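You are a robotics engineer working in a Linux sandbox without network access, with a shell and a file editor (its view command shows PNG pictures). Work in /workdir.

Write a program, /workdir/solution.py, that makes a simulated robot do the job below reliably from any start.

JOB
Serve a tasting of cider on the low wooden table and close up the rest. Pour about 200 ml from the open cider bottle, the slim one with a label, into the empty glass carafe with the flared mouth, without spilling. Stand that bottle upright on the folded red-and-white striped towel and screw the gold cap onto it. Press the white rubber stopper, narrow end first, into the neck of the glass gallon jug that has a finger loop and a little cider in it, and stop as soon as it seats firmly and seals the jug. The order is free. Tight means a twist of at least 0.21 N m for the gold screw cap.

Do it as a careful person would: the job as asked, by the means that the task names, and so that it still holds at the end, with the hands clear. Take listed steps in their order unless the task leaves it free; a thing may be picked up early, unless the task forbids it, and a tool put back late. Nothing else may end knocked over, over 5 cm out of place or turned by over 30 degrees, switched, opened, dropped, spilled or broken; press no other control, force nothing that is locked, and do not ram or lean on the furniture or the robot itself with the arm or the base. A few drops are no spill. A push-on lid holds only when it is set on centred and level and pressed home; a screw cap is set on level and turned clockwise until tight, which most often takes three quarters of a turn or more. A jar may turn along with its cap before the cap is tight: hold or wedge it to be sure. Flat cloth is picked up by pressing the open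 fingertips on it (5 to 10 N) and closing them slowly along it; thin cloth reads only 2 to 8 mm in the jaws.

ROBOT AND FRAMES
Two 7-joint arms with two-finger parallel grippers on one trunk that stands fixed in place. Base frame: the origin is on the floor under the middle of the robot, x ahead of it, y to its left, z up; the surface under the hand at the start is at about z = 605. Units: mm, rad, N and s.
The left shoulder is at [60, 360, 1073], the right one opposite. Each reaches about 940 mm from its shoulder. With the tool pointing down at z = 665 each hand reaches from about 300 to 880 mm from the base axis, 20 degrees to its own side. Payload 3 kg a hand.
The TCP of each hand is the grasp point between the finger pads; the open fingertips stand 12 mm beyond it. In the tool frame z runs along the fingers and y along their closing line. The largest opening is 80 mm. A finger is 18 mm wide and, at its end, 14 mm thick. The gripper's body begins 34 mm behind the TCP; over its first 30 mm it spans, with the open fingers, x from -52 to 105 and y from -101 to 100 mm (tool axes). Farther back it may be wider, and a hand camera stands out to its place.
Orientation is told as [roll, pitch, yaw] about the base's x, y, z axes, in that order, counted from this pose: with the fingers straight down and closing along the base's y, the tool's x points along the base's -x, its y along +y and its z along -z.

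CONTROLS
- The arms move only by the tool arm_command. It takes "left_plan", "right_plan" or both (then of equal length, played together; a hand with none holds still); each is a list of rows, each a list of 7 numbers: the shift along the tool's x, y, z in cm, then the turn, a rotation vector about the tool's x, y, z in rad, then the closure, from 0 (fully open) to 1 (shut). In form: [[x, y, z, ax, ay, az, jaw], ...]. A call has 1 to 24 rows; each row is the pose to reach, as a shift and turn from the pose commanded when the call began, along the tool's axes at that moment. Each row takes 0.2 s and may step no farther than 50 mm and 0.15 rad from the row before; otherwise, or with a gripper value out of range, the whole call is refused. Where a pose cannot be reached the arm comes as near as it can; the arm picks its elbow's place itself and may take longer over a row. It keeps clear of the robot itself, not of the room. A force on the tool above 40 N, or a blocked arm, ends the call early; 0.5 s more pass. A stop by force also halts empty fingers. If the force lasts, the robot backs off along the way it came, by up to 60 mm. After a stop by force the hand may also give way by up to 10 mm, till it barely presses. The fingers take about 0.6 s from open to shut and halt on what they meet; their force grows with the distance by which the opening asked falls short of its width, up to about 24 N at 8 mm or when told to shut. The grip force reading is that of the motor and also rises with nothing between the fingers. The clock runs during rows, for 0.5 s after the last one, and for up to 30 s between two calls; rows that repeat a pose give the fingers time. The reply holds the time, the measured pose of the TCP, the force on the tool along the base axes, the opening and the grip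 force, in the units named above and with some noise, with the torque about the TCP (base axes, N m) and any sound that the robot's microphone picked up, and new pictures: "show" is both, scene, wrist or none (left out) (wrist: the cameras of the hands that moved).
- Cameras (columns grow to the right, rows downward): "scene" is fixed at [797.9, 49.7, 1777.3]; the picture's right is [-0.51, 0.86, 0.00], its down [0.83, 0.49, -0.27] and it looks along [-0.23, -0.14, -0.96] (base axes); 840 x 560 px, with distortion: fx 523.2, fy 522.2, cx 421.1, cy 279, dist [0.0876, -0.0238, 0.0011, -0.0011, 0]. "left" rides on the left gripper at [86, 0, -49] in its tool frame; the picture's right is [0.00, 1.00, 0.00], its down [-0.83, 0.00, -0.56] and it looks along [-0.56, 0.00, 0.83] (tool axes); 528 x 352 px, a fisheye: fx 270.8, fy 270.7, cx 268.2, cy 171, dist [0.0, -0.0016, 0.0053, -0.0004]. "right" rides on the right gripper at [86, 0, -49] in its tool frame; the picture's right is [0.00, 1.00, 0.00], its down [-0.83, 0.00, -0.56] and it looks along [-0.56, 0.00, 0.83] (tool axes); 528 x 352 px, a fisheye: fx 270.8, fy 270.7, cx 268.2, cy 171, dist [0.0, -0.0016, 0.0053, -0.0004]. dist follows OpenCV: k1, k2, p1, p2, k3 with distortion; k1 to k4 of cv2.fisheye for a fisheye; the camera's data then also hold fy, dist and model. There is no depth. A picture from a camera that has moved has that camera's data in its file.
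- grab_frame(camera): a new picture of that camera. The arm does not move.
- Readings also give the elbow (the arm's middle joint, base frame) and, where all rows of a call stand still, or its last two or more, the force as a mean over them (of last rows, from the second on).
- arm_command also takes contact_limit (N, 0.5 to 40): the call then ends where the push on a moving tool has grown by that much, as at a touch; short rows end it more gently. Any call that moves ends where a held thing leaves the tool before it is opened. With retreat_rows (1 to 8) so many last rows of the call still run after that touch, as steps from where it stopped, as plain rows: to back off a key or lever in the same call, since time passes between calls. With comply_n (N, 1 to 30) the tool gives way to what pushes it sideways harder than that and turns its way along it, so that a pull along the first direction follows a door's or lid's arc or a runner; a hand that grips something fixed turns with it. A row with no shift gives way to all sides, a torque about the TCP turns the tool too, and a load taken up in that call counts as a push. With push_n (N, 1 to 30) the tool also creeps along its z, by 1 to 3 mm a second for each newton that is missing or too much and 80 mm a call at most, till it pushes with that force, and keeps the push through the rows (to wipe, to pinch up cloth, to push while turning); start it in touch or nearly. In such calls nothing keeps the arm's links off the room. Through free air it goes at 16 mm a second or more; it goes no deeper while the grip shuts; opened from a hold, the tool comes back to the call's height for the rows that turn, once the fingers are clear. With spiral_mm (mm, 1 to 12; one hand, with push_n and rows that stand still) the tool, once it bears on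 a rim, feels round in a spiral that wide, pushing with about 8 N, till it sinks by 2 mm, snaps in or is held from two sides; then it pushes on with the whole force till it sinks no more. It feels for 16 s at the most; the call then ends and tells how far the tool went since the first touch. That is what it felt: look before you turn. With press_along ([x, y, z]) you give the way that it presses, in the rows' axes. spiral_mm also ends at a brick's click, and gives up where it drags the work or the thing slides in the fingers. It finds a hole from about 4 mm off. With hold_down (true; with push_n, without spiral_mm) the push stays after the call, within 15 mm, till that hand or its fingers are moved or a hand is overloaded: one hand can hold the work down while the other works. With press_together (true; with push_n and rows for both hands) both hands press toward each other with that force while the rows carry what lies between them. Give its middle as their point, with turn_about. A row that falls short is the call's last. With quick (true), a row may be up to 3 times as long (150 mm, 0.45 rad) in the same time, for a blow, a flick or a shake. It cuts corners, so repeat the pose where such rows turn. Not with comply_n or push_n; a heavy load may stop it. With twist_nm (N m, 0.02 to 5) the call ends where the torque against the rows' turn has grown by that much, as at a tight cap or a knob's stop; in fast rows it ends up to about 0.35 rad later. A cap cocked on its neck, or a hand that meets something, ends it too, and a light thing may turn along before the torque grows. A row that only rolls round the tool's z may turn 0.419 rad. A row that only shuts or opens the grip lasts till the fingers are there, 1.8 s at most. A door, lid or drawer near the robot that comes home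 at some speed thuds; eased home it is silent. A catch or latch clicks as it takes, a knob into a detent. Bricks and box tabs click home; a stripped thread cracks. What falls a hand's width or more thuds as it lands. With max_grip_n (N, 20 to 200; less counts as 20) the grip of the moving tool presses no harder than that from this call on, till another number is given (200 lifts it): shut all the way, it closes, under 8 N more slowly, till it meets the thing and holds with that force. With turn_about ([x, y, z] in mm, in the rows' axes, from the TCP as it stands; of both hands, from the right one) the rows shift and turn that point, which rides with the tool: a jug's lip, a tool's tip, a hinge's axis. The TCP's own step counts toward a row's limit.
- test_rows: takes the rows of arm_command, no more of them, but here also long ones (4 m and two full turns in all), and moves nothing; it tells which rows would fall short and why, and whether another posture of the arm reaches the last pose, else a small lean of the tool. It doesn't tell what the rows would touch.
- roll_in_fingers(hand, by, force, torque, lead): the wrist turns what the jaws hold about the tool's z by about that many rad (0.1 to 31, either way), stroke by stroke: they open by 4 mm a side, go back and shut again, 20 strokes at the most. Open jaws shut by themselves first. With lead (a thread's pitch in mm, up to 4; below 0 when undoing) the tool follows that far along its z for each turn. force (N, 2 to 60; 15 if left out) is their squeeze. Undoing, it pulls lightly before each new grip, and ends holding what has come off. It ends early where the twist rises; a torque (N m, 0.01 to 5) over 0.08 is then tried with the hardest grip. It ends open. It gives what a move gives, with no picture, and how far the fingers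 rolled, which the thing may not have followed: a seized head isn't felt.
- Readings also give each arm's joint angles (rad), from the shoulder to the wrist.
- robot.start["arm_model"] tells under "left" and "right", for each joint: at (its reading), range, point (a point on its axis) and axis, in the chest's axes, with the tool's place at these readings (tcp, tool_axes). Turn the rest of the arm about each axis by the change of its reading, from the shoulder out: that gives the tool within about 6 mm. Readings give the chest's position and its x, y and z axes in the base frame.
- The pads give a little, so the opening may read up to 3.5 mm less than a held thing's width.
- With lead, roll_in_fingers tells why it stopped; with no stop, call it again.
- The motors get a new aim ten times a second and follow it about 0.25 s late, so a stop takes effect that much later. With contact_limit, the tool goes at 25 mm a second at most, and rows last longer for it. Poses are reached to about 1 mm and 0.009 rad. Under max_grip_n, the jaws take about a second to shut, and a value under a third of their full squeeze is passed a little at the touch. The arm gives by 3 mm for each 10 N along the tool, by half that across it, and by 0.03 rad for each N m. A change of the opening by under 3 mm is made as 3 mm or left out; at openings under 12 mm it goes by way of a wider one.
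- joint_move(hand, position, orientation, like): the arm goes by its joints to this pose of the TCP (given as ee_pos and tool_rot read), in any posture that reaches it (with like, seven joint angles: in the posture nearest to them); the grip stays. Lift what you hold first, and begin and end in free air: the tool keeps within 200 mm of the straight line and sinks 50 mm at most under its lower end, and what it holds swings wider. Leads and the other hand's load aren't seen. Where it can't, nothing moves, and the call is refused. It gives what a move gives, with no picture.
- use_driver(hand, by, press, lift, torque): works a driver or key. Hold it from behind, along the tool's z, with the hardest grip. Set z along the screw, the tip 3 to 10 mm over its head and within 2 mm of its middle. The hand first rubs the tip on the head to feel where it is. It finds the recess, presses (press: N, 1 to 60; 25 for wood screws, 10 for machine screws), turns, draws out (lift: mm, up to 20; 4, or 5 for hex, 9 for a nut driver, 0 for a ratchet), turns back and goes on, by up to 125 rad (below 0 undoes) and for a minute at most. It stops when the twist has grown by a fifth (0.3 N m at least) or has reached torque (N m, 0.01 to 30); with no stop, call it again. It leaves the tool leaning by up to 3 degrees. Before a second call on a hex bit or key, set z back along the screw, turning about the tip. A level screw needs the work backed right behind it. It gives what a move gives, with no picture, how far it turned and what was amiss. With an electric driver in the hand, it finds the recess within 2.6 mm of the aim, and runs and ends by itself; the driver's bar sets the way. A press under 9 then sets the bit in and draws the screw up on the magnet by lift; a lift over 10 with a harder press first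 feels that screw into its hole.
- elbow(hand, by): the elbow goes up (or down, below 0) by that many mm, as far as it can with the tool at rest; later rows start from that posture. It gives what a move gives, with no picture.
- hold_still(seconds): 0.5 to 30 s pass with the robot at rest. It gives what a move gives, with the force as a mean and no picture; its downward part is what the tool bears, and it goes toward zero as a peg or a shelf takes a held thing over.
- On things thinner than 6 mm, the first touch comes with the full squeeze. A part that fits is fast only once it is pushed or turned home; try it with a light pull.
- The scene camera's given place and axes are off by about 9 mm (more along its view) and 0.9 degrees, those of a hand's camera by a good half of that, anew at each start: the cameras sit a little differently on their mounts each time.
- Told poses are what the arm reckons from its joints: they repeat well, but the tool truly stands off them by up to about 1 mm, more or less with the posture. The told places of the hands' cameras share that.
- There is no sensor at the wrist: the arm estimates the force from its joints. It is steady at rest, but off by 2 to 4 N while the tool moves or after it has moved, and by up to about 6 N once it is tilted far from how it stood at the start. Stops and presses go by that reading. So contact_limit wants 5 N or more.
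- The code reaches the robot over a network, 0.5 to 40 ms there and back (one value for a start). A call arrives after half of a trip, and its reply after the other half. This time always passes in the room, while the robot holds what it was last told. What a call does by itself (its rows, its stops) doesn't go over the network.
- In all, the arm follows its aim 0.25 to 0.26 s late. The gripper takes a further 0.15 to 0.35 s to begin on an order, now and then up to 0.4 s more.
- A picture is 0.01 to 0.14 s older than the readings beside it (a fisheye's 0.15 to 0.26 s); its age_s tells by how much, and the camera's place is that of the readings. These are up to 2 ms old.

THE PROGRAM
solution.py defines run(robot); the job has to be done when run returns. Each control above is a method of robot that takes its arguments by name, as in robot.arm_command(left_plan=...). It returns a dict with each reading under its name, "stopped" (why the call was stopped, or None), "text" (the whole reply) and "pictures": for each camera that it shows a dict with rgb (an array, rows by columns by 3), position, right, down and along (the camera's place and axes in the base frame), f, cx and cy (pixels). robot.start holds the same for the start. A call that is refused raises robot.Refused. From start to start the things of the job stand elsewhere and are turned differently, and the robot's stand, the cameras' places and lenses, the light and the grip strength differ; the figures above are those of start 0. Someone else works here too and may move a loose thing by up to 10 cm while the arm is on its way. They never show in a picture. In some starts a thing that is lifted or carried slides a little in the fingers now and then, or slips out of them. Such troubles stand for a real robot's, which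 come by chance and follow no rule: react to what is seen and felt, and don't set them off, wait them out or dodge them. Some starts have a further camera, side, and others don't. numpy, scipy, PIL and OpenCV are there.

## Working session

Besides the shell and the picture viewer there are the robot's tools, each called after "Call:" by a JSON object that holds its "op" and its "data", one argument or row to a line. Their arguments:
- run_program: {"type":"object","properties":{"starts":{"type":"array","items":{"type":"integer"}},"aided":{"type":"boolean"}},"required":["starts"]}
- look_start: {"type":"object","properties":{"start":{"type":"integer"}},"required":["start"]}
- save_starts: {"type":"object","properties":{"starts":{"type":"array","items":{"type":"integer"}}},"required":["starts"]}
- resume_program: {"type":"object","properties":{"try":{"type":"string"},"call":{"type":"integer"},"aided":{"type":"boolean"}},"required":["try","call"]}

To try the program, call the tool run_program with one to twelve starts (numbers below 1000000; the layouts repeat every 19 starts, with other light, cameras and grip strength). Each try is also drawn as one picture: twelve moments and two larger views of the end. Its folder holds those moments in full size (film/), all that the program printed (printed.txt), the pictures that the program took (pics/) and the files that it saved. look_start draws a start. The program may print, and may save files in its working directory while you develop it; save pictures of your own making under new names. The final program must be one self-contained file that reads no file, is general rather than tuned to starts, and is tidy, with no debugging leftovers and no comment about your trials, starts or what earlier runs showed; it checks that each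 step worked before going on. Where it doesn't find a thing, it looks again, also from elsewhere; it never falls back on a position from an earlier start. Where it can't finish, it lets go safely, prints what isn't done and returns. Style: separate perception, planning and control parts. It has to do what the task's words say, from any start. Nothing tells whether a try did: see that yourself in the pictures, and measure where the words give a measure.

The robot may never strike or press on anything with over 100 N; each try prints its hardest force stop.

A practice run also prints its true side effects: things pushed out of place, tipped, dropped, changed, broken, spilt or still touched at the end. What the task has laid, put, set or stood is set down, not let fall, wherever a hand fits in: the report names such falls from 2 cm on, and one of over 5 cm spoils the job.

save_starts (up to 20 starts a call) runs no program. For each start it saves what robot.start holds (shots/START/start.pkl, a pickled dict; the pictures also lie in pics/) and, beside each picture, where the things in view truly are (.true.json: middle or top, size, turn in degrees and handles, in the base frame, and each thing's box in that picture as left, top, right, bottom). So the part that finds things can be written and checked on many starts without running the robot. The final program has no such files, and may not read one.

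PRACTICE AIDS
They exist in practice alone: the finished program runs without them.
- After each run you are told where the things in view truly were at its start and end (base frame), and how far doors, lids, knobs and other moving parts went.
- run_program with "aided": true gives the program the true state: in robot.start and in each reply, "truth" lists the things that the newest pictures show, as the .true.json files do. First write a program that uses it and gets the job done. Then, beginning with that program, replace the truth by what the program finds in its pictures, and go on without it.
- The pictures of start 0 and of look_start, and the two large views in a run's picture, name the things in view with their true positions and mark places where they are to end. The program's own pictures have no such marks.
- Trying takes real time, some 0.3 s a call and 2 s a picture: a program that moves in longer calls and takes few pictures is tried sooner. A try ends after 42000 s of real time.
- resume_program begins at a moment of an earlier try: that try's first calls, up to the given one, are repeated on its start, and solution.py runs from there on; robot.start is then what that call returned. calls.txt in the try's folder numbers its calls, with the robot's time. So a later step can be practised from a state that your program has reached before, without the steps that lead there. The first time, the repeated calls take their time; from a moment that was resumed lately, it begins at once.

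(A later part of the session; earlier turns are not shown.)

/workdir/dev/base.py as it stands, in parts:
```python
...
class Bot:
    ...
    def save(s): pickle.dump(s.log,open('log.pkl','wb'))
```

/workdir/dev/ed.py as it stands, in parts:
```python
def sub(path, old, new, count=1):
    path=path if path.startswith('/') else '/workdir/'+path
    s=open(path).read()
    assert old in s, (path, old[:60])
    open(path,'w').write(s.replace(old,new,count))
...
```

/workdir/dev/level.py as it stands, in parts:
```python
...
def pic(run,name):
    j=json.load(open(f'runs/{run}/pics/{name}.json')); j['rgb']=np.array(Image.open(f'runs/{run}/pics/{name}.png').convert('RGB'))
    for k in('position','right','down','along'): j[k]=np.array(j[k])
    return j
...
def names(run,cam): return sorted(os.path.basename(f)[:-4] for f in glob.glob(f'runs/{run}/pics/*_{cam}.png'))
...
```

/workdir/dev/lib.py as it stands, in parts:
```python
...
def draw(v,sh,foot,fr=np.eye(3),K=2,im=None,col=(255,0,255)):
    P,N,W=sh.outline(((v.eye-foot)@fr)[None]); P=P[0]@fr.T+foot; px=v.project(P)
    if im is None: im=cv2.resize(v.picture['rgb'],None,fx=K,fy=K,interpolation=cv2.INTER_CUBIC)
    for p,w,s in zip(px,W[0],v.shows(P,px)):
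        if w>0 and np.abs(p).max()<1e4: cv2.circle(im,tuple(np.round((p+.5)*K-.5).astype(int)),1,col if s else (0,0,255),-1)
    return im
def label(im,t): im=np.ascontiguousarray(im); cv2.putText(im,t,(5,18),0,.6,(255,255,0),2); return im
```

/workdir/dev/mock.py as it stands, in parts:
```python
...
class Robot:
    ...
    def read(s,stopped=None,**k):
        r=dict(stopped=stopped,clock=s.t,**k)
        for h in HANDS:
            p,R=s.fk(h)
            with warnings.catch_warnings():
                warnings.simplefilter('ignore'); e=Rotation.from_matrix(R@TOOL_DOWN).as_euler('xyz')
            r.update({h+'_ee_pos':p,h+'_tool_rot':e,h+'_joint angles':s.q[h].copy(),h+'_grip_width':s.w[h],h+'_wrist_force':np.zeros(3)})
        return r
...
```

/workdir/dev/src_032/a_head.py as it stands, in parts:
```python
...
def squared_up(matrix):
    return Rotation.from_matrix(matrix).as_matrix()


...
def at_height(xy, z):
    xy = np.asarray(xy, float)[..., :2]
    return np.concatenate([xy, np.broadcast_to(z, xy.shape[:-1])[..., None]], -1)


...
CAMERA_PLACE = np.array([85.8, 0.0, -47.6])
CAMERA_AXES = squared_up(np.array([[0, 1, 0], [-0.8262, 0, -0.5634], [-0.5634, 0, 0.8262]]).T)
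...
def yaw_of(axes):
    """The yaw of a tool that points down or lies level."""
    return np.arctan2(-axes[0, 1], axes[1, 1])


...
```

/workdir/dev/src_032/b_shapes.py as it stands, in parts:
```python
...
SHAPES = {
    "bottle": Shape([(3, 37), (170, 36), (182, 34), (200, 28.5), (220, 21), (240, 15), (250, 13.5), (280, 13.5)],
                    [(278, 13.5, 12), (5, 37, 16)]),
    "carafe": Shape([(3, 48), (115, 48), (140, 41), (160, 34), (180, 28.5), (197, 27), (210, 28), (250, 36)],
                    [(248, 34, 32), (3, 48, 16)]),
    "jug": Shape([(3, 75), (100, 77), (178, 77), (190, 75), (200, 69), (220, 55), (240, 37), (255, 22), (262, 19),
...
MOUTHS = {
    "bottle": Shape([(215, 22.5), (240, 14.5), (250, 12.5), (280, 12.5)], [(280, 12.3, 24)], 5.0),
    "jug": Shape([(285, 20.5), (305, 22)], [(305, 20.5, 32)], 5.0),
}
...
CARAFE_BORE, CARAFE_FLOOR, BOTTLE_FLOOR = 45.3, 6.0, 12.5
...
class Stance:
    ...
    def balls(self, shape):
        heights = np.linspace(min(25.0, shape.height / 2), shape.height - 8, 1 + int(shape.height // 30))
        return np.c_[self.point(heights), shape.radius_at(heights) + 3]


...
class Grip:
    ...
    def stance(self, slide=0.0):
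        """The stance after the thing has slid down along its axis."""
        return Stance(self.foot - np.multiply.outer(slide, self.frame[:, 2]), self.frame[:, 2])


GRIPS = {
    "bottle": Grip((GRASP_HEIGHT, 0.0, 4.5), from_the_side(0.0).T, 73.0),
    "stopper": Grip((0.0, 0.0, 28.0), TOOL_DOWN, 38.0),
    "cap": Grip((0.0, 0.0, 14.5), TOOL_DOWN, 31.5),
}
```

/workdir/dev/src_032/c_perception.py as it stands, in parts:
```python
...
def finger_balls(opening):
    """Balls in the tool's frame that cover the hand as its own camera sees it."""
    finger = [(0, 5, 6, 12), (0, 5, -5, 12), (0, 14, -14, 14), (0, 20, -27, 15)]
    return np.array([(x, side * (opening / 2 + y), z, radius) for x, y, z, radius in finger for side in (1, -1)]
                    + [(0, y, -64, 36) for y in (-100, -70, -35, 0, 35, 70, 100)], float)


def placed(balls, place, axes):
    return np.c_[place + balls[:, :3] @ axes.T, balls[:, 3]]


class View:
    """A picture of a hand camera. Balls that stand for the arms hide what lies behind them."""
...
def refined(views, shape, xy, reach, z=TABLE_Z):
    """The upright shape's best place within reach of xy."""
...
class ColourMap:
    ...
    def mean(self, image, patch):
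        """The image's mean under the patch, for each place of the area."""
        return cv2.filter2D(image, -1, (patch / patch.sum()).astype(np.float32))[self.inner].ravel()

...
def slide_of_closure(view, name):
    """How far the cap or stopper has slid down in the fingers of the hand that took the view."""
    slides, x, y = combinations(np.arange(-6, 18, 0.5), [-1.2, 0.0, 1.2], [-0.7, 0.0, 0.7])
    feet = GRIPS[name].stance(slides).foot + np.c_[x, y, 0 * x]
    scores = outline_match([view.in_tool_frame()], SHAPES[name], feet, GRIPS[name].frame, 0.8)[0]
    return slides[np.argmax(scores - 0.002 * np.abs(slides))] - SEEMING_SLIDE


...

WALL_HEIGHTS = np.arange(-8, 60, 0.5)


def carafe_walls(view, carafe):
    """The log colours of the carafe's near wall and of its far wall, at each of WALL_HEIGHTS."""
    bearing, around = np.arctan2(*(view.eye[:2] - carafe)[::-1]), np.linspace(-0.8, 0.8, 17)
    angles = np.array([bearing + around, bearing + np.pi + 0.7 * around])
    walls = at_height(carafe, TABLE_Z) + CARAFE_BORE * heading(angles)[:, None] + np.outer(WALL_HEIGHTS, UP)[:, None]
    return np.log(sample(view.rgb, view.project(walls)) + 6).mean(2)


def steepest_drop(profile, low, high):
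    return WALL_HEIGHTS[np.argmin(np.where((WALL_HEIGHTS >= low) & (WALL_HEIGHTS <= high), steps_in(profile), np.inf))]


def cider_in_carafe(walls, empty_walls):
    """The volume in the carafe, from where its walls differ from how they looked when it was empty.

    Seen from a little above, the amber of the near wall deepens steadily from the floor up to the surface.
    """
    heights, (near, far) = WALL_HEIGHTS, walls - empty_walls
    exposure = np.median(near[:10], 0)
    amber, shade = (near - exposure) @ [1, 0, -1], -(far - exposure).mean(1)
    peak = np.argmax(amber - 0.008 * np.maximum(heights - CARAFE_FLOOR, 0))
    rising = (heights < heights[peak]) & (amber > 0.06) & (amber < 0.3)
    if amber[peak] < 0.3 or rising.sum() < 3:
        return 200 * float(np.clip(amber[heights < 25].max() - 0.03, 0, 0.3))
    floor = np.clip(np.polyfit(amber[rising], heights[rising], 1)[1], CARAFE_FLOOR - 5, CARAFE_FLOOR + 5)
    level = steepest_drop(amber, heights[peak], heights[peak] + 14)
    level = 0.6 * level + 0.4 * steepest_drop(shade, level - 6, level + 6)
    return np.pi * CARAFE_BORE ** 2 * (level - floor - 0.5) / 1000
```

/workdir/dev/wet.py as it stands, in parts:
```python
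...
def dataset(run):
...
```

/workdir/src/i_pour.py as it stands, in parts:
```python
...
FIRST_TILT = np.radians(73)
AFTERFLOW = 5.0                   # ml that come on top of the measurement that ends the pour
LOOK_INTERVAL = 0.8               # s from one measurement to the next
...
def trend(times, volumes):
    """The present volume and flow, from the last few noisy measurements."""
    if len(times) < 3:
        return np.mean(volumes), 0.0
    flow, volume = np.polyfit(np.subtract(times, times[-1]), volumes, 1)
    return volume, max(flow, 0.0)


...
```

View /tmp/m.png

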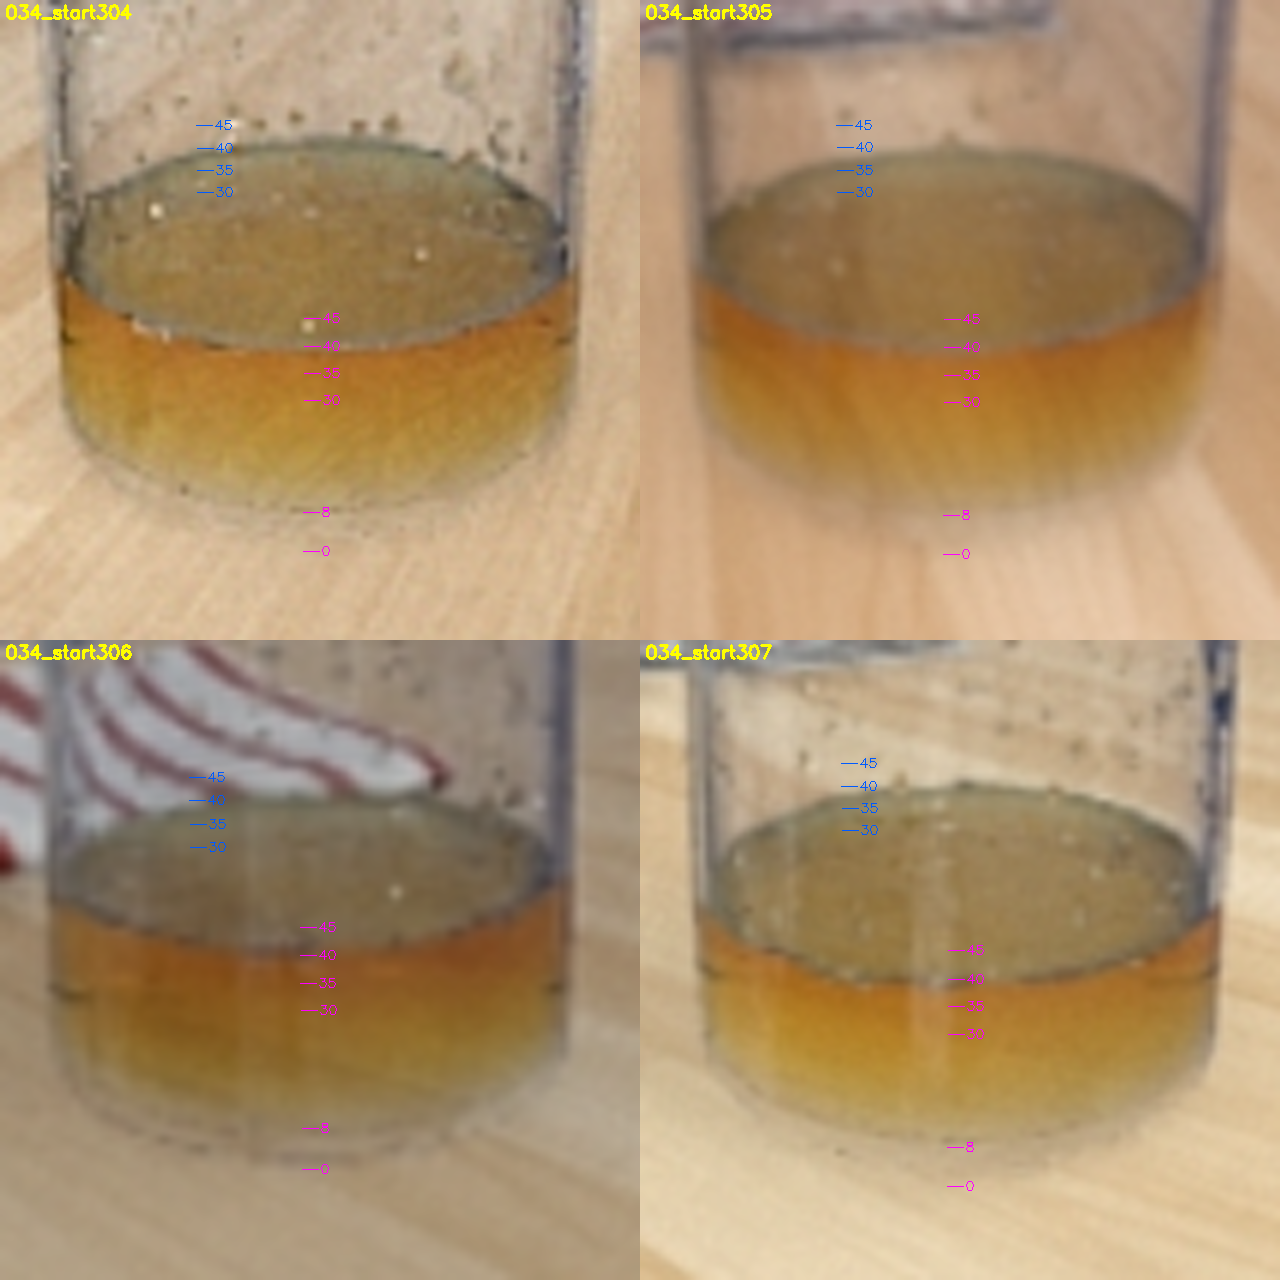

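View /workdir/runs/034_start305/film.png

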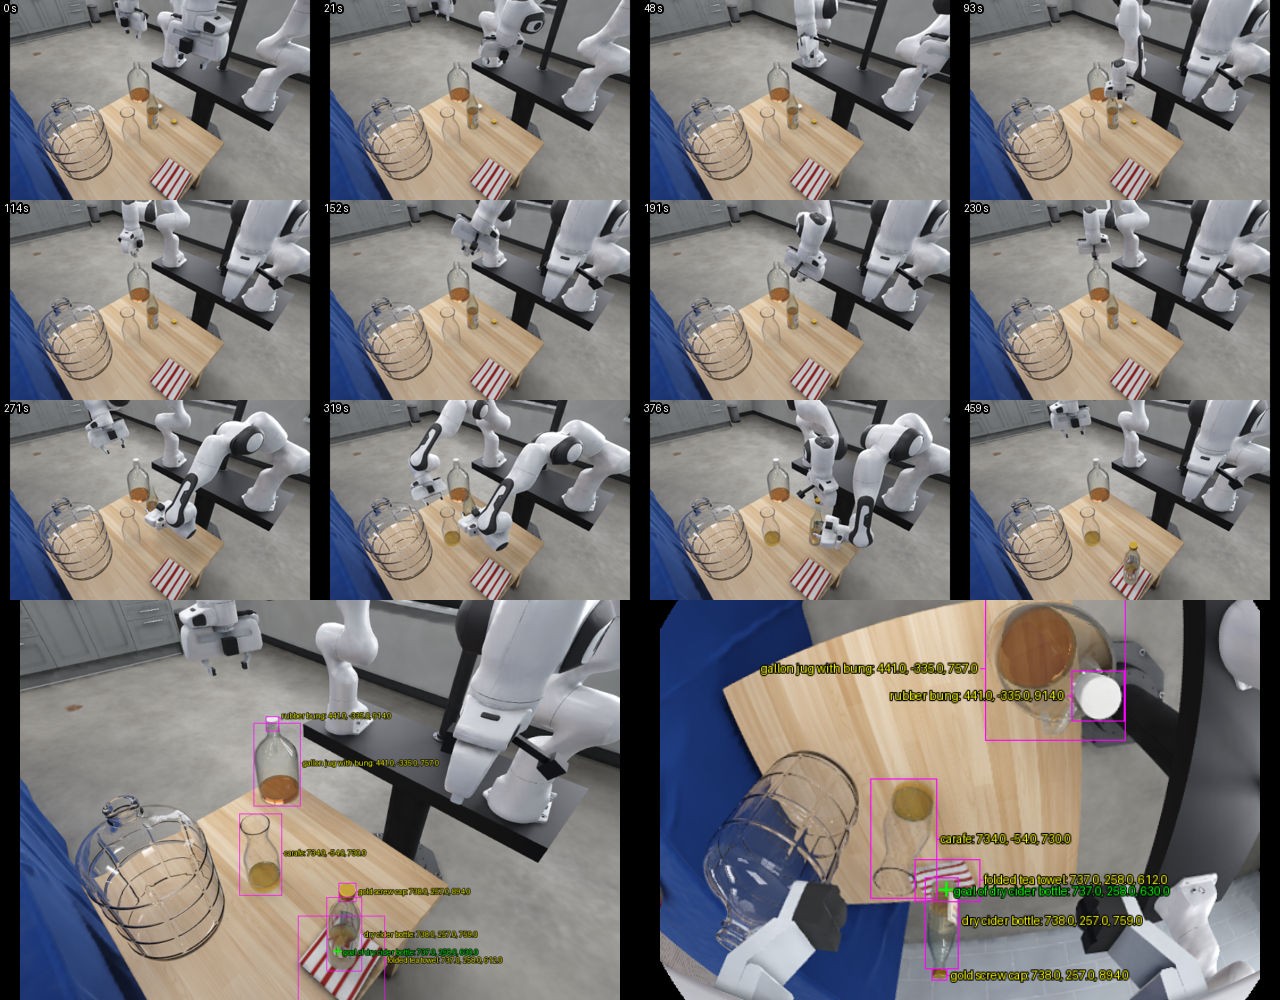

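```bash
cd /workdir && cat > /tmp/v.py <<'EOF'
exec(open('/workdir/dev/wet.py').read())
HAND={'16':166,'032_start302':184,'032_start303':201,'034_start304':209,'034_start305':205,'034_start306':222,'034_start307':205}
def est(walls, empty_walls, mode, thr=.15):
    heights, (near, far) = WALL_HEIGHTS, walls - empty_walls
    exposure = np.median(near[:10], 0)
    amber, shade = (near - exposure) @ [1, 0, -1], -(far - exposure).mean(1)
    peak = np.argmax(amber - 0.008 * np.maximum(heights - CARAFE_FLOOR, 0))
    rising = (heights < heights[peak]) & (amber > 0.06) & (amber < 0.3)
    if amber[peak] < 0.3 or rising.sum() < 3: return 200 * float(np.clip(amber[heights < 25].max() - 0.03, 0, 0.3))
    floor = np.clip(np.polyfit(amber[rising], heights[rising], 1)[1],1,11)
    level = steepest_drop(amber, heights[peak], heights[peak] + 14)
    f=steepest_drop(shade, level - 4, level + 8)-2
    rng=np.ptp(empty_walls[1, np.abs(heights - level-2) < 8].mean(1))
    if mode=='old': return cider_in_carafe(walls,empty_walls)
    if mode=='rng': return rng
    if mode=='mix' or mode=='gate' and rng<thr: level=.6*level+.4*f
    return np.pi * CARAFE_BORE ** 2 * (level - floor+.3) / 1000
for mode in('old','near','mix','gate','rng'):
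    print(mode)
    for run in HAND:
        d=dataset(run); c=d['found']; e=carafe_walls(View(d['empty'],*d['cal']),c)
        V=np.array([est(carafe_walls(View(p,*d['cal']),c),e,mode) for p in d['pics']]); T=np.array(d['t'])
        if mode=='rng': print(run,V[-10:]); continue
        t,v=T[-13:-1]-T[-2],V[-13:-1]; res=np.std(v-np.polyval(np.polyfit(t,v,2),t))*np.sqrt(12/9)
        a,b=trend(t[-7:],v[-7:])
        print(f'{run:14s} noise {res:4.1f} hand-final {HAND[run]-V[-1]:5.1f} hand-trend {HAND[run]-a:5.1f} flow {b:4.1f}',np.round(V[-9:]))
EOF
python3 /tmp/v.py; sed -n 52,125p runs/034_start305/calls.txt | tr '\n' ';'; ls runs/034_start305/pics | grep png | sed -n 14,45p | tr '\n' ' '
```

```text
old
16             noise  6.3 hand-final  -4.0 hand-trend   5.6 flow  4.2 [142. 137. 148. 153. 147. 156. 165. 152. 170.]
032_start302   noise 19.6 hand-final  -4.2 hand-trend  -3.9 flow 18.5 [106.  99. 111. 135. 155. 171. 168. 182. 188.]
032_start303   noise  3.8 hand-final   7.9 hand-trend  10.9 flow  8.8 [136. 148. 160. 161. 172. 176. 185. 188. 193.]
034_start304   noise  7.4 hand-final   0.7 hand-trend   8.0 flow  9.5 [157. 151. 167. 173. 184. 178. 188. 207. 208.]
034_start305   noise  8.5 hand-final   3.0 hand-trend   9.2 flow  9.3 [142. 157. 162. 149. 172. 182. 190. 198. 202.]
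034_start306   noise  8.7 hand-final   3.1 hand-trend  19.6 flow 10.3 [166. 160. 162. 172. 179. 176. 188. 216. 219.]
034_start307   noise  8.6 hand-final   5.3 hand-trend  -1.9 flow 13.6 [139. 144. 151. 170. 179. 187. 178. 218. 200.]
near
16             noise  5.5 hand-final  -5.3 hand-trend   3.0 flow  4.2 [142. 142. 152. 155. 145. 155. 169. 159. 171.]
032_start302   noise 22.0 hand-final  -2.9 hand-trend -15.2 flow 21.0 [113.  92. 115. 151. 152. 180. 184. 187. 187.]
032_start303   noise  5.9 hand-final  -3.7 hand-trend   3.9 flow 12.4 [137. 141. 154. 150. 172. 182. 186. 196. 205.]
034_start304   noise  7.2 hand-final   4.6 hand-trend   9.8 flow  8.0 [150. 162. 162. 176. 189. 186. 179. 207. 204.]
034_start305   noise  6.7 hand-final   1.7 hand-trend   6.3 flow 10.1 [142. 152. 159. 152. 178. 188. 188. 198. 203.]
034_start306   noise  7.4 hand-final   0.5 hand-trend  -0.2 flow 11.8 [180. 170. 171. 193. 199. 197. 209. 229. 221.]
034_start307   noise  9.3 hand-final   6.6 hand-trend  -1.5 flow 13.3 [144. 148. 145. 176. 173. 192. 179. 215. 198.]
mix
16             noise  6.3 hand-final  -4.0 hand-trend   5.6 flow  4.2 [142. 137. 148. 153. 147. 156. 165. 152. 170.]
032_start302   noise 19.6 hand-final  -4.2 hand-trend  -3.9 flow 18.5 [106.  99. 111. 135. 155. 171. 168. 182. 188.]
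032_start303   noise  3.8 hand-final   7.9 hand-trend  10.9 flow  8.8 [136. 148. 160. 161. 172. 176. 185. 188. 193.]
034_start304   noise  7.4 hand-final   0.7 hand-trend   8.0 flow  9.5 [157. 151. 167. 173. 184. 178. 188. 207. 208.]
034_start305   noise  8.5 hand-final   3.0 hand-trend   9.2 flow  9.3 [142. 157. 162. 149. 172. 182. 190. 198. 202.]
034_start306   noise  7.5 hand-final   3.1 hand-trend  11.3 flow 11.9 [166. 160. 162. 177. 184. 181. 205. 216. 219.]
034_start307   noise  8.6 hand-final   5.3 hand-trend  -1.9 flow 13.6 [139. 144. 151. 170. 179. 187. 178. 218. 200.]
gate
16             noise  6.3 hand-final  -4.0 hand-trend   5.6 flow  4.2 [142. 137. 148. 153. 147. 156. 165. 152. 170.]
032_start302   noise 19.6 hand-final  -4.2 hand-trend  -3.9 flow 18.5 [106.  99. 111. 135. 155. 171. 168. 182. 188.]
032_start303   noise  4.8 hand-final  -3.7 hand-trend   3.9 flow 12.4 [137. 141. 154. 150. 172. 182. 186. 196. 205.]
034_start304   noise  7.4 hand-final   0.7 hand-trend   8.0 flow  9.5 [157. 151. 167. 173. 184. 178. 188. 207. 208.]
034_start305   noise  8.5 hand-final   3.0 hand-trend   9.2 flow  9.3 [142. 157. 162. 149. 172. 182. 190. 198. 202.]
034_start306   noise  7.4 hand-final   0.5 hand-trend  -0.2 flow 11.8 [180. 170. 171. 193. 199. 197. 209. 229. 221.]
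034_start307   noise  8.6 hand-final   5.3 hand-trend  -1.9 flow 13.6 [139. 144. 151. 170. 179. 187. 178. 218. 200.]
rng
16 [0.01 0.01 0.01 0.02 0.02 0.01 0.02 0.02 0.02 0.02]
032_start302 [0.02 0.03 0.05 0.03 0.01 0.01 0.03 0.03 0.04 0.04]
032_start303 [0.28 0.38 0.4  0.39 0.39 0.35 0.33 0.34 0.37 0.39]
034_start304 [0.04 0.03 0.03 0.03 0.02 0.02 0.02 0.02 0.01 0.01]
034_start305 [0.02 0.03 0.02 0.02 0.02 0.02 0.02 0.02 0.01 0.01]
034_start306 [0.18 0.28 0.22 0.22 0.33 0.34 0.34 0.36 0.29 0.33]
034_start307 [0.07 0.07 0.07 0.07 0.04 0.04 0.05 0.03 0.08 0.05]
52 104.0 s arm_command;53 104.0 s grab_frame;54 107.2 s arm_command;55 107.2 s grab_frame;56 109.0 s joint_move;57 109.7 s arm_command;58 110.7 s hold_still;59 110.7 s grab_frame;60 114.2 s arm_command;61 115.2 s hold_still;62 115.2 s grab_frame;63 118.8 s arm_command;64 119.8 s hold_still;65 119.8 s grab_frame;66 120.0 s grab_frame;67 122.4 s arm_command;68 123.1 s arm_command;69 125.8 s arm_command;70 125.8 s grab_frame;71 142.8 s arm_command;72 144.3 s arm_command;73 144.3 s grab_frame;74 144.3 s grab_frame;75 145.9 s arm_command;76 149.9 s joint_move;77 152.3 s joint_move;78 154.0 s joint_move;79 157.3 s arm_command;80 160.3 s arm_command;81 161.5 s arm_command;82 164.0 s arm_command;83 165.9 s arm_command;84 169.0 s arm_command;85 170.4 s joint_move;86 171.4 s hold_still;87 171.4 s grab_frame;88 171.4 s grab_frame;89 173.8 s arm_command;90 174.8 s hold_still;91 174.8 s grab_frame;92 177.2 s arm_command;93 178.2 s hold_still;94 178.2 s grab_frame;95 179.6 s arm_command;96 182.1 s arm_command;97 183.8 s arm_command;98 185.5 s arm_command;99 185.5 s grab_frame;100 188.6 s arm_command;101 188.6 s grab_frame;102 190.6 s joint_move;103 192.2 s joint_move;104 193.8 s joint_move;105 195.4 s joint_move;106 196.1 s arm_command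;107 197.1 s hold_still;108 197.1 s grab_frame;109 200.6 s arm_command;110 201.6 s hold_still;111 201.6 s grab_frame;112 205.3 s arm_command;113 206.3 s hold_still;114 206.3 s grab_frame;115 206.6 s grab_frame;116 209.1 s arm_command;117 212.0 s arm_command;118 212.0 s grab_frame;119 218.3 s arm_command;120 218.3 s grab_frame;121 219.8 s arm_command;122 220.5 s arm_command;123 221.2 s arm_command;124 223.2 s arm_command;125 226.3 s arm_command;038_right.png 046_left.png 047_right.png 050_right.png 054_right.png 063_right.png 066_right.png 070_right.png 074_right.png 077_right.png 078_right.png 083_right.png 087_right.png 088_right.png 104_left.png 105_right.png 108_right.png 111_right.png 117_right.png 119_right.png 127_right.png 131_right.png 134_right.png 135_right.png 138_right.png 141_right.png 168_left.png 169_right.png 172_left.png 173_right.png 176_left.png 177_right.png 
```

```bash
cd /workdir && cat > /tmp/e.py <<'EOF'
exec(open('/workdir/dev/ed.py').read())
sub('src/c_perception.py','''    level = 0.6 * level + 0.4 * steepest_drop(shade, level - 6, level + 6)
    return np.pi * CARAFE_BORE ** 2 * (level - floor - 0.5) / 1000
''','''    if np.ptp(empty_walls[1, np.abs(heights - level - FAR_EDGE_RISE) < 8].mean(1)) < 0.15:
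        far_edge = level + FAR_EDGE_RISE
        level += 0.4 * (steepest_drop(shade, far_edge - 6, far_edge + 6) - far_edge)
    return np.pi * CARAFE_BORE ** 2 * (level - floor + 0.4) / 1000
''')
sub('src/c_perception.py','''    if np.ptp(empty_walls[1, np.abs(heights - level - FAR_EDGE_RISE) < 8].mean(1)) < 0.15:
        far_edge = level + FAR_EDGE_RISE
''','''    far_edge = level + FAR_EDGE_RISE
    if np.ptp(empty_walls[1, np.abs(heights - far_edge) < 8].mean(1)) < 0.15:
''')
sub('src/c_perception.py','''from the floor up to the surface.
''','''from the floor up to the surface.
    The surface's far edge evens out the waves, but can be trusted only against a plain background.
''')
sub('src/c_perception.py','''WALL_HEIGHTS = np.arange(-8, 60, 0.5)
''','''WALL_HEIGHTS = np.arange(-8, 60, 0.5)
FAR_EDGE_RISE = 2.0       # by which a calm surface looks higher on the far wall than on the near one
''')
sub('src/i_pour.py','AFTERFLOW = 5.0 ','AFTERFLOW = 7.0 ')
EOF
python3 /tmp/e.py && ./mk.sh && python3 /tmp/v.py | head -8
cat > dev/aim.py <<'EOF'
exec(open('/workdir/dev/wet.py').read())
def tool(p):
    A=squared_up(np.c_[p['right'],p['down'],p['along']])@CAMERA_AXES.T; return p['position']-A@CAMERA_PLACE,A
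def hv(run,n,C,name='stopper'):
    p=pic(run,n); P,A=tool(p)
    return View(p,*C,placed(np.vstack([finger_balls(GRIPS[name].width),GRIPS[name].stance().balls(SHAPES[name])]),P,A))
JUG={'032_start302':(558,-287),'032_start303':(626,-306),'034_start304':(466,-342),'034_start305':(441,-334),'034_start306':(683,-247),'034_start307':(648,-347)}
if __name__=='__main__':
  for run,j in JUG.items():
    C=dataset(run)['cal']; j=np.array(j,float); print(run,C[0])
    for n in names(run,'right')[7:26]:
        P,A=tool(pic(run,n))
        if np.linalg.norm(P[:2]-j)<30 and P[2]<1050:
            v=hv(run,n,C); s=refined([v],MOUTHS['jug'],j,9.0)
            print('  ',n,'tcp-true',P[:2]-j,round(P[2],1),'yaw',round(np.degrees(yaw_of(A))),'mouth-true',s.xy-j,round(s.score,2),'slide',slide_of_closure(v,'stopper'))
  run='034_start305'; C=dataset(run)['cal']
  ims=[]
  for n in ['054','063','070','074','077','083','087','119','138']:
      v=hv(run,n+'_right',C); P,A=tool(v.picture); im=draw(v,MOUTHS['jug'],at_height(np.array([441,-334.]),605),K=3)
      im=draw(v,SHAPES['stopper'],P+A@GRIPS['stopper'].foot,A@GRIPS['stopper'].frame,K=3,im=im,col=(0,255,0))
      ims.append(label(im[330:1056,460:1150],n))
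  Image.fromarray(np.vstack([np.hstack(ims[i:i+3]) for i in(0,3,6)])).resize((1552,1633)).save('/tmp/m.png')
EOF
python3 dev/aim.py
```

```text
built
old
16             noise  6.3 hand-final  -4.7 hand-trend   5.0 flow  4.2 [143. 138. 148. 153. 148. 157. 166. 153. 171.]
032_start302   noise 19.7 hand-final  -4.9 hand-trend  -4.6 flow 18.5 [106.  99. 112. 136. 155. 172. 169. 182. 189.]
032_start303   noise  4.8 hand-final  -4.3 hand-trend   3.3 flow 12.4 [138. 142. 155. 151. 173. 183. 187. 196. 205.]
034_start304   noise  7.4 hand-final   0.1 hand-trend   7.3 flow  9.5 [158. 152. 168. 173. 184. 179. 188. 208. 209.]
034_start305   noise  8.5 hand-final   2.4 hand-trend   8.6 flow  9.3 [143. 158. 162. 150. 173. 182. 191. 198. 203.]
034_start306   noise  7.4 hand-final  -0.1 hand-trend  -0.9 flow 11.8 [181. 171. 172. 194. 200. 197. 209. 229. 222.]
034_start307   noise  8.6 hand-final   4.6 hand-trend  -2.5 flow 13.6 [139. 145. 152. 170. 180. 188. 178. 218. 200.]
032_start302 [-3.84  5.48 10.98 -0.01 -0.   -0.02]
   069_right tcp-true [-0.45 -0.62] 983.6 yaw 0 mouth-true [ 1.04 -0.54] 0.45 slide 0.19999999999999996
   073_right tcp-true [ 0.36 -0.22] 982.9 yaw 90 mouth-true [-0.79  1.04] 0.27 slide 0.7
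   077_right tcp-true [0.19 0.29] 983.5 yaw -180 mouth-true [-2.82 -0.75] 0.42 slide 1.2
   078_right tcp-true [0.19 0.31] 983.4 yaw -180 mouth-true [-2.82 -0.5 ] 0.42 slide 0.7
   085_right tcp-true [ 0.09 -0.85] 938.0 yaw 180 mouth-true [-0.54  0.  ] 0.39 slide 0.7
   087_right tcp-true [ 1.46 -0.32] 926.4 yaw 180 mouth-true [-1.29 -0.5 ] 0.42 slide 0.7
032_start303 [-0.16 -2.42 -0.51 -0.01  0.   -0.01]
   067_right tcp-true [-1.07 -0.29] 983.4 yaw 0 mouth-true [ 3.07 -0.25] 0.39 slide 0.19999999999999996
   071_right tcp-true [ 0.37 -0.42] 983.0 yaw 90 mouth-true [2.82 8.21] 0.18 slide 0.7
   075_right tcp-true [0.17 0.45] 983.0 yaw -180 mouth-true [-1.82  0.  ] 0.4 slide 0.7
   076_right tcp-true [0.17 0.46] 982.9 yaw -180 mouth-true [-2.57  0.  ] 0.42 slide 0.7
   083_right tcp-true [1.8  0.12] 926.5 yaw 180 mouth-true [0.25 0.  ] 0.37 slide 0.7
034_start304 [ 1.82  4.14  1.41  0.   -0.01 -0.  ]
   067_right tcp-true [-0.54 -2.92] 982.7 yaw 20 mouth-true [ 1.04 -0.25] 0.41 slide 0.19999999999999996
   071_right tcp-true [ 0.93 -2.4 ] 983.3 yaw 110 mouth-true [ 0.   -1.29] 0.29 slide -0.30000000000000004
   074_right tcp-true [ 0.53 -1.05] 982.8 yaw -160 mouth-true [-2.07  0.  ] 0.37 slide 0.19999999999999996
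   075_right tcp-true [ 0.53 -1.05] 982.8 yaw -160 mouth-true [-2.07  0.  ] 0.38 slide 0.19999999999999996
   084_right tcp-true [0.05 0.65] 925.9 yaw -160 mouth-true [-1.29  0.  ] 0.45 slide 0.19999999999999996
034_start305 [ 1.31  2.95  6.65 -0.    0.   -0.  ]
   070_right tcp-true [ 2.76 -0.92] 983.2 yaw 20 mouth-true [2.07 0.  ] 0.49 slide 0.19999999999999996
   074_right tcp-true [ 2.66 -0.84] 982.5 yaw 110 mouth-true [ 1.54 -0.79] 0.27 slide 0.7
   077_right tcp-true [ 2.63 -0.34] 983.2 yaw -160 mouth-true [-2.32 -1.54] 0.39 slide 0.19999999999999996
   078_right tcp-true [ 2.63 -0.34] 983.2 yaw -160 mouth-true [-2.57 -1.54] 0.39 slide 0.19999999999999996
   083_right tcp-true [-0.42  0.17] 938.3 yaw -160 mouth-true [-1.54 -1.29] 0.44 slide 0.19999999999999996
   087_right tcp-true [ 0.24 -0.55] 936.6 yaw -160 mouth-true [-4.11 -3.36] 0.44 slide -2.3
   088_right tcp-true [ 0.25 -0.55] 936.6 yaw -160 mouth-true [-4.64 -1.79] 0.45 slide -1.8
   127_right tcp-true [ 2.8  -1.47] 984.2 yaw 50 mouth-true [ 1.29 -0.25] 0.44 slide -0.30000000000000004
   131_right tcp-true [ 2.68 -0.3 ] 984.0 yaw 140 mouth-true [2.57 2.32] 0.36 slide 0.19999999999999996
   134_right tcp-true [ 2.12 -0.61] 984.3 yaw -130 mouth-true [-1.54 -3.86] 0.41 slide -0.30000000000000004
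034_start306 [-1.69  0.53  6.29 -0.    0.    0.01]
   067_right tcp-true [-0.02  1.6 ] 982.9 yaw 10 mouth-true [ 1.54 -0.25] 0.38 slide -0.30000000000000004
   071_right tcp-true [0.29 2.27] 983.0 yaw 100 mouth-true [-0.21 -1.  ] 0.27 slide 0.19999999999999996
   074_right tcp-true [0.47 1.98] 982.6 yaw -170 mouth-true [-2.07  0.25] 0.45 slide 0.19999999999999996
   075_right tcp-true [0.47 1.98] 982.6 yaw -170 mouth-true [-2.07  0.25] 0.45 slide 0.19999999999999996
   083_right tcp-true [0.6 0.7] 926.0 yaw -170 mouth-true [-2.32  0.  ] 0.41 slide 0.19999999999999996
034_start307 [ 3.08 -1.21  5.3  -0.    0.01  0.  ]
   067_right tcp-true [-0.08  0.82] 983.5 yaw 0 mouth-true [1.29 0.25] 0.4 slide 0.19999999999999996
   071_right tcp-true [0.51 0.11] 982.6 yaw 90 mouth-true [0.79 2.57] 0.27 slide 0.7
   074_right tcp-true [0.74 1.07] 984.0 yaw -180 mouth-true [-1.5  -0.29] 0.43 slide 1.2
   075_right tcp-true [0.74 1.07] 984.0 yaw -180 mouth-true [-1.5  -0.29] 0.43 slide 0.7
   081_right tcp-true [ 0.5  -0.08] 926.5 yaw -180 mouth-true [-5.64 -1.54] 0.36 slide 0.7
```

View /tmp/m.png

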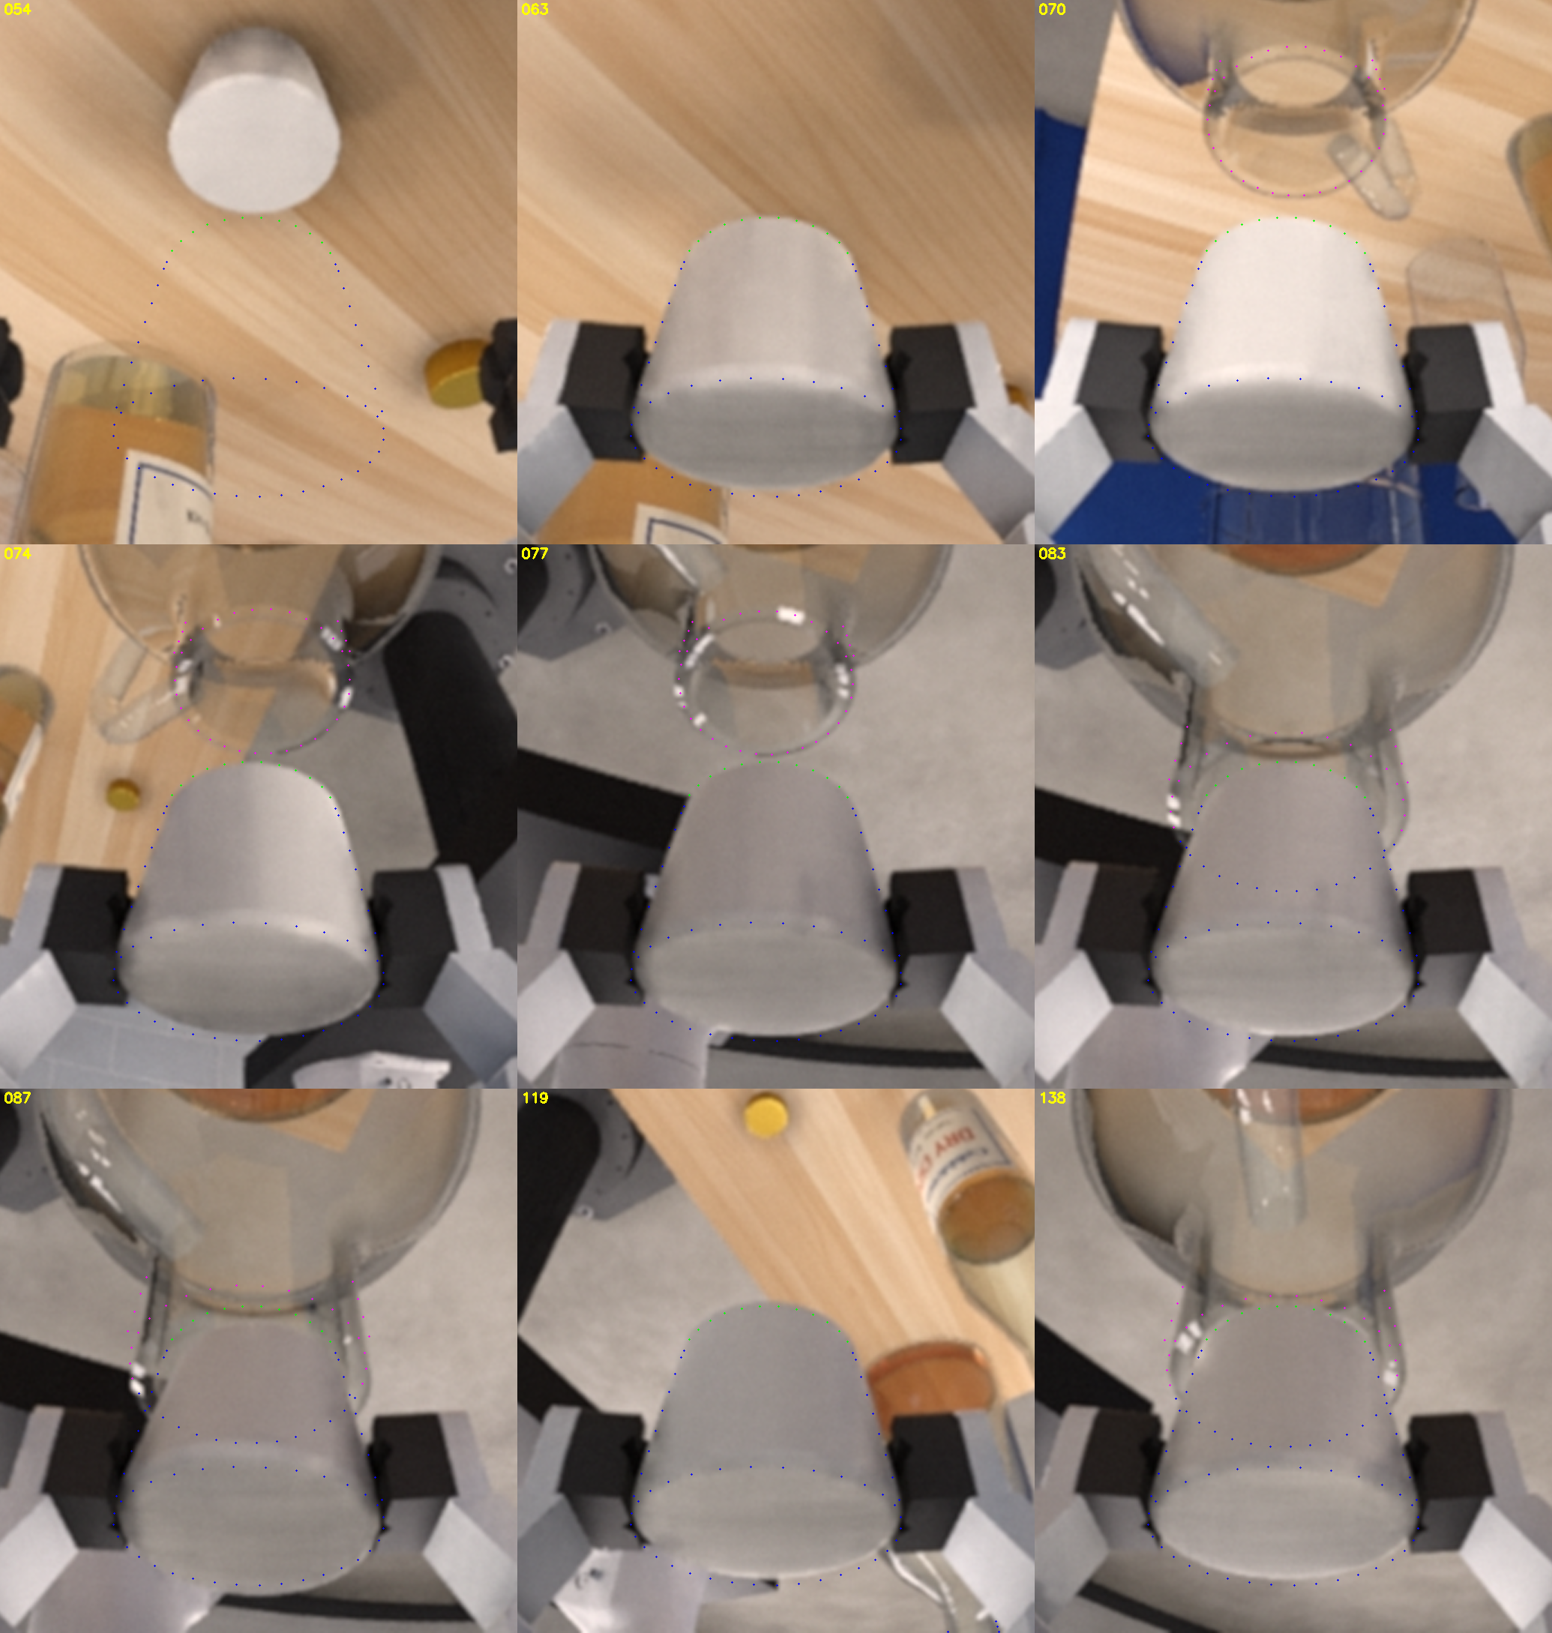

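```bash
cd /workdir; cat dev/hook.py dev/offaim.py; grep -h -E "set_on_mouth<stopper" runs/031_start211/trace.txt | cut -c1-260; for d in runs/03[01]_*; do echo $d $(ls $d | tr '\n' ' ') $(grep -c "feel_for_mouth" $d/trace.txt 2>/dev/null); done
```

```text
# ---- DEV HOOK ----
import pickle,time,sys,traceback
np.set_printoptions(precision=2,suppress=True,linewidth=220)
LOG=[]; TR={}; CTX={}
SHORT={'dry cider bottle':'bottle','folded tea towel':'towel','gallon jug with bung':'jug','gold screw cap':'cap','rubber bung':'stopper','receiving carboy':'carboy'}
def where(d=2):
    f=sys._getframe(d); out=[]
    while f and len(out)<5:
        n=f.f_code.co_name
        if n not in('call','rows','picture','<listcomp>','attempt','run','_run','<module>','w','wrapper') and f.f_globals is globals(): out.append(n)
        f=f.f_back
    return '<'.join(out)
def say(*a): print(f"[{CTX['rig'].readings['clock']:6.1f} #{CTX['n']}]",*a,flush=True,file=CTX.get('f') or CTX.setdefault('f',open('trace.txt','w')))
def note_truth(rig,tr):
    for t in tr or []:
        n=SHORT.get(t['name'],t['name']); c=np.array(t['centre']); cell=CTX.get('cell')
        held=[h for h,g in cell.gripped.items() if g==n] if cell else []
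        if held:
            p,R=rig.pose(held[0]); k=('in',n); rel=R.T@(c-p)
            if k not in TR or np.linalg.norm(rel-TR[k])>2.2: say('TRUE hold',n,rel.round(1),'tilt',t['tilt'],'z',t['foot_top_z']); TR[k]=rel
            TR[n]=c
        else:
            TR.pop(('in',n),None)
            if n not in TR or np.linalg.norm(c-TR[n])>2.5: say('TRUE',n,TR.get(n),'->',c,'tilt',t['tilt'],t['foot_top_z'],'tcp',rig.pose('left')[0].round(),rig.pose('right')[0].round(),where(3)); TR[n]=c
_call=Rig.call
def call(self,control,**a):
    CTX['rig']=self; CTX['n']=CTX.get('n',0)+1
    r=_call(self,control,**a)
    if 'leave_bottle' in where(): say('leave',self.pose('left')[0],self.force('left'),self.opening('left'))
    if r or self.readings.get('heard'): say(control,where(),'STOP',(r or '')[:90],'HEARD',self.readings.get('heard'),self.pose('left')[0],self.pose('right')[0],{k:self.readings[k] for k in('fingers rolled','strokes') if k in self.readings})
    return r
Rig.call=call
def picture(self,camera):
    CTX['n']=CTX.get('n',0)+1
    rep=self.robot.grab_frame(camera=camera); cell=CTX['cell']
    LOG.append(('snap',dict(tag=where(),n=CTX['n'],cam=camera,pic=dict(rep['pictures'][camera]),truth=rep.get('truth'),state={k:v for k,v in self.readings.items() if k not in('pictures','truth','arm_model')},places=dict(cell.places),gripped=dict(cell.gripped),slides=dict(cell.slides),lean=cell.lean,cal=cell.cameras[camera] if camera in HANDS else None)))
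    note_truth(self,rep.get('truth'))
    return rep['pictures'][camera]
Rig.picture=picture
_init=Workcell.__init__
def init(self,robot): _init(self,robot); CTX['cell']=self; CTX['rig']=self.rig; CTX['n']=0
Workcell.__init__=init
def traced(owner,name,show=lambda r,a:''):
    f=owner[name] if isinstance(owner,dict) else getattr(owner,name)
    def w(*a,**k):
        t=time.process_time()
        try: r=f(*a,**k)
        except Trouble as e: say('!!',name,e); raise
        s=show(r,a)
        if s is not None: say(name,s,f'cpu {time.process_time()-t:.1f}')
        return r
    if isinstance(owner,dict): w.__name__=name; owner[name]=w
    else: setattr(owner,name,w)
G=globals()
traced(Workcell,'survey',lambda r,a:{k:v.round(1).tolist() for k,v in a[0].places.items()})
traced(Workcell,'locate',lambda r,a:(a[1],a[0].places[a[1]]))
traced(Workcell,'confirm',lambda r,a:(a[2],r.xy,round(r.score,2)))
traced(Pour,'serve')
traced(Workcell,'take_hold',lambda r,a:(a[2],r,a[0].rig.opening(a[1]),a[0].rig.readings[a[1]+'_grip_force'],a[0].rig.pose(a[1])[0]))
traced(G,'slide_of_closure',lambda r,a:(a[1],round(r,1)) if abs(r)>2 else None)
traced(Workcell,'bottle_slide',lambda r,a:r)
traced(G,'closure_attitude',lambda r,a:(a[1],r.middle,np.degrees([r.tilt,r.bearing]).round(),round(float(r.score),2)))
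traced(Rig,'lower',lambda r,a:(r,a[0].pose(a[1])[0]))
traced(G,'cider_in_carafe',lambda r,a:(round(r,1),np.degrees(np.arccos(-CTX['rig'].pose('left')[1][2,0])).round(1)))
traced(G,'crossed_bearings',lambda r,a:(r.xy,round(r.score,2)))
traced(G,'seems_moved',lambda r,a:a[1] if r else None)
for n in('take_closure','set_on_mouth','stopper_jug','take_bottle','lower_bottle','put_closure_down','leave_bottle','screw_tight','square_cap','empty_hands','stand_for_capping','cap_bottle','stand_on_towel'): traced(G,n)
for n in('plan_pour','plan_standing'): traced(G,n,lambda r,a:(len(r[0]),r[0].room[:1],r[0].play[:1]))
traced(G,'plan_lookout',lambda r,a:(len(r[0]),r[1][r[0].option].min() if len(r[0]) else None))
_run=run
def run(robot):
    try: _run(robot)
    except Exception: traceback.print_exc(file=sys.stdout)
    finally:
        pickle.dump(LOG,open('log.pkl','wb')); say('END peak MB',__import__('resource').getrusage(0).ru_maxrss//1024)

_fr=find_rim
def find_rim(cell,name,vessel,looks):
    rim,yaw=_fr(cell,name,vessel,looks)
    k=int(cell.rig.robot.start['pictures']['scene']['position'][0]*10)%3-1
    if name=='cap' and k and not CTX.get('off'):
        CTX['off']=1; say('DEV aim off',k); rim=rim+k*2.5*from_above(yaw)[:,0]
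    return rim,yaw
_sq=square_cap
def square_cap(cell,rim):
    _sq(cell,rim); cell.view('right')
    say('SQUARED',[(t['centre'],t['tilt']) for t in LOG[-1][1]['truth'] if 'cap' in t['name'] or 'cider' in t['name']])
[ 119.9 #70] arm_command glide<set_on_mouth<stopper_jug STOP stopped in row 10 (right hand): the force on the tool changed by as much as was asked; the HEARD None [ 557.3  345.2 1123.5] [ 683.6 -247.2  925.9] {}
runs/030_start200 calls.txt film film.png log.pkl pics printed.txt solution.py
runs/030_start210 calls.txt film film.png log.pkl pics printed.txt solution.py
runs/030_start211 calls.txt film film.png log.pkl pics printed.txt solution.py
runs/030_start212 calls.txt film film.png log.pkl pics printed.txt solution.py
runs/030_start213 calls.txt film film.png log.pkl pics printed.txt solution.py
runs/030_start214 calls.txt film film.png log.pkl pics printed.txt solution.py
runs/030_start215 calls.txt film film.png log.pkl pics printed.txt solution.py
runs/030_start216 calls.txt film film.png log.pkl pics printed.txt solution.py
runs/030_start217 calls.txt film film.png log.pkl pics printed.txt solution.py
runs/030_start218 calls.txt film film.png log.pkl pics printed.txt solution.py
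runs/030_start219 calls.txt film film.png log.pkl pics printed.txt solution.py
runs/030_start300 calls.txt film film.png log.pkl pics printed.txt solution.py
runs/031_start211 calls.txt film film.png log.pkl pics printed.txt solution.py trace.txt 0
runs/031_start215 calls.txt film film.png log.pkl pics printed.txt solution.py trace.txt 1
runs/031_start220 calls.txt film film.png log.pkl pics printed.txt solution.py trace.txt 1
runs/031_start221 calls.txt film film.png log.pkl pics printed.txt solution.py trace.txt 1
runs/031_start222 calls.txt film film.png log.pkl pics printed.txt solution.py trace.txt 1
runs/031_start223 calls.txt film film.png log.pkl pics printed.txt solution.py trace.txt 1
runs/031_start226 calls.txt film film.png log.pkl pics printed.txt solution.py trace.txt 1
runs/031_start227 calls.txt film film.png log.pkl pics printed.txt solution.py trace.txt 1
runs/031_start228 calls.txt film film.png log.pkl pics printed.txt solution.py trace.txt 1
runs/031_start229 calls.txt film film.png log.pkl pics printed.txt solution.py trace.txt 1
runs/031_start234 calls.txt film film.png log.pkl pics printed.txt solution.py trace.txt 0
runs/031_start253 calls.txt film film.png log.pkl pics printed.txt solution.py trace.txt 0
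```

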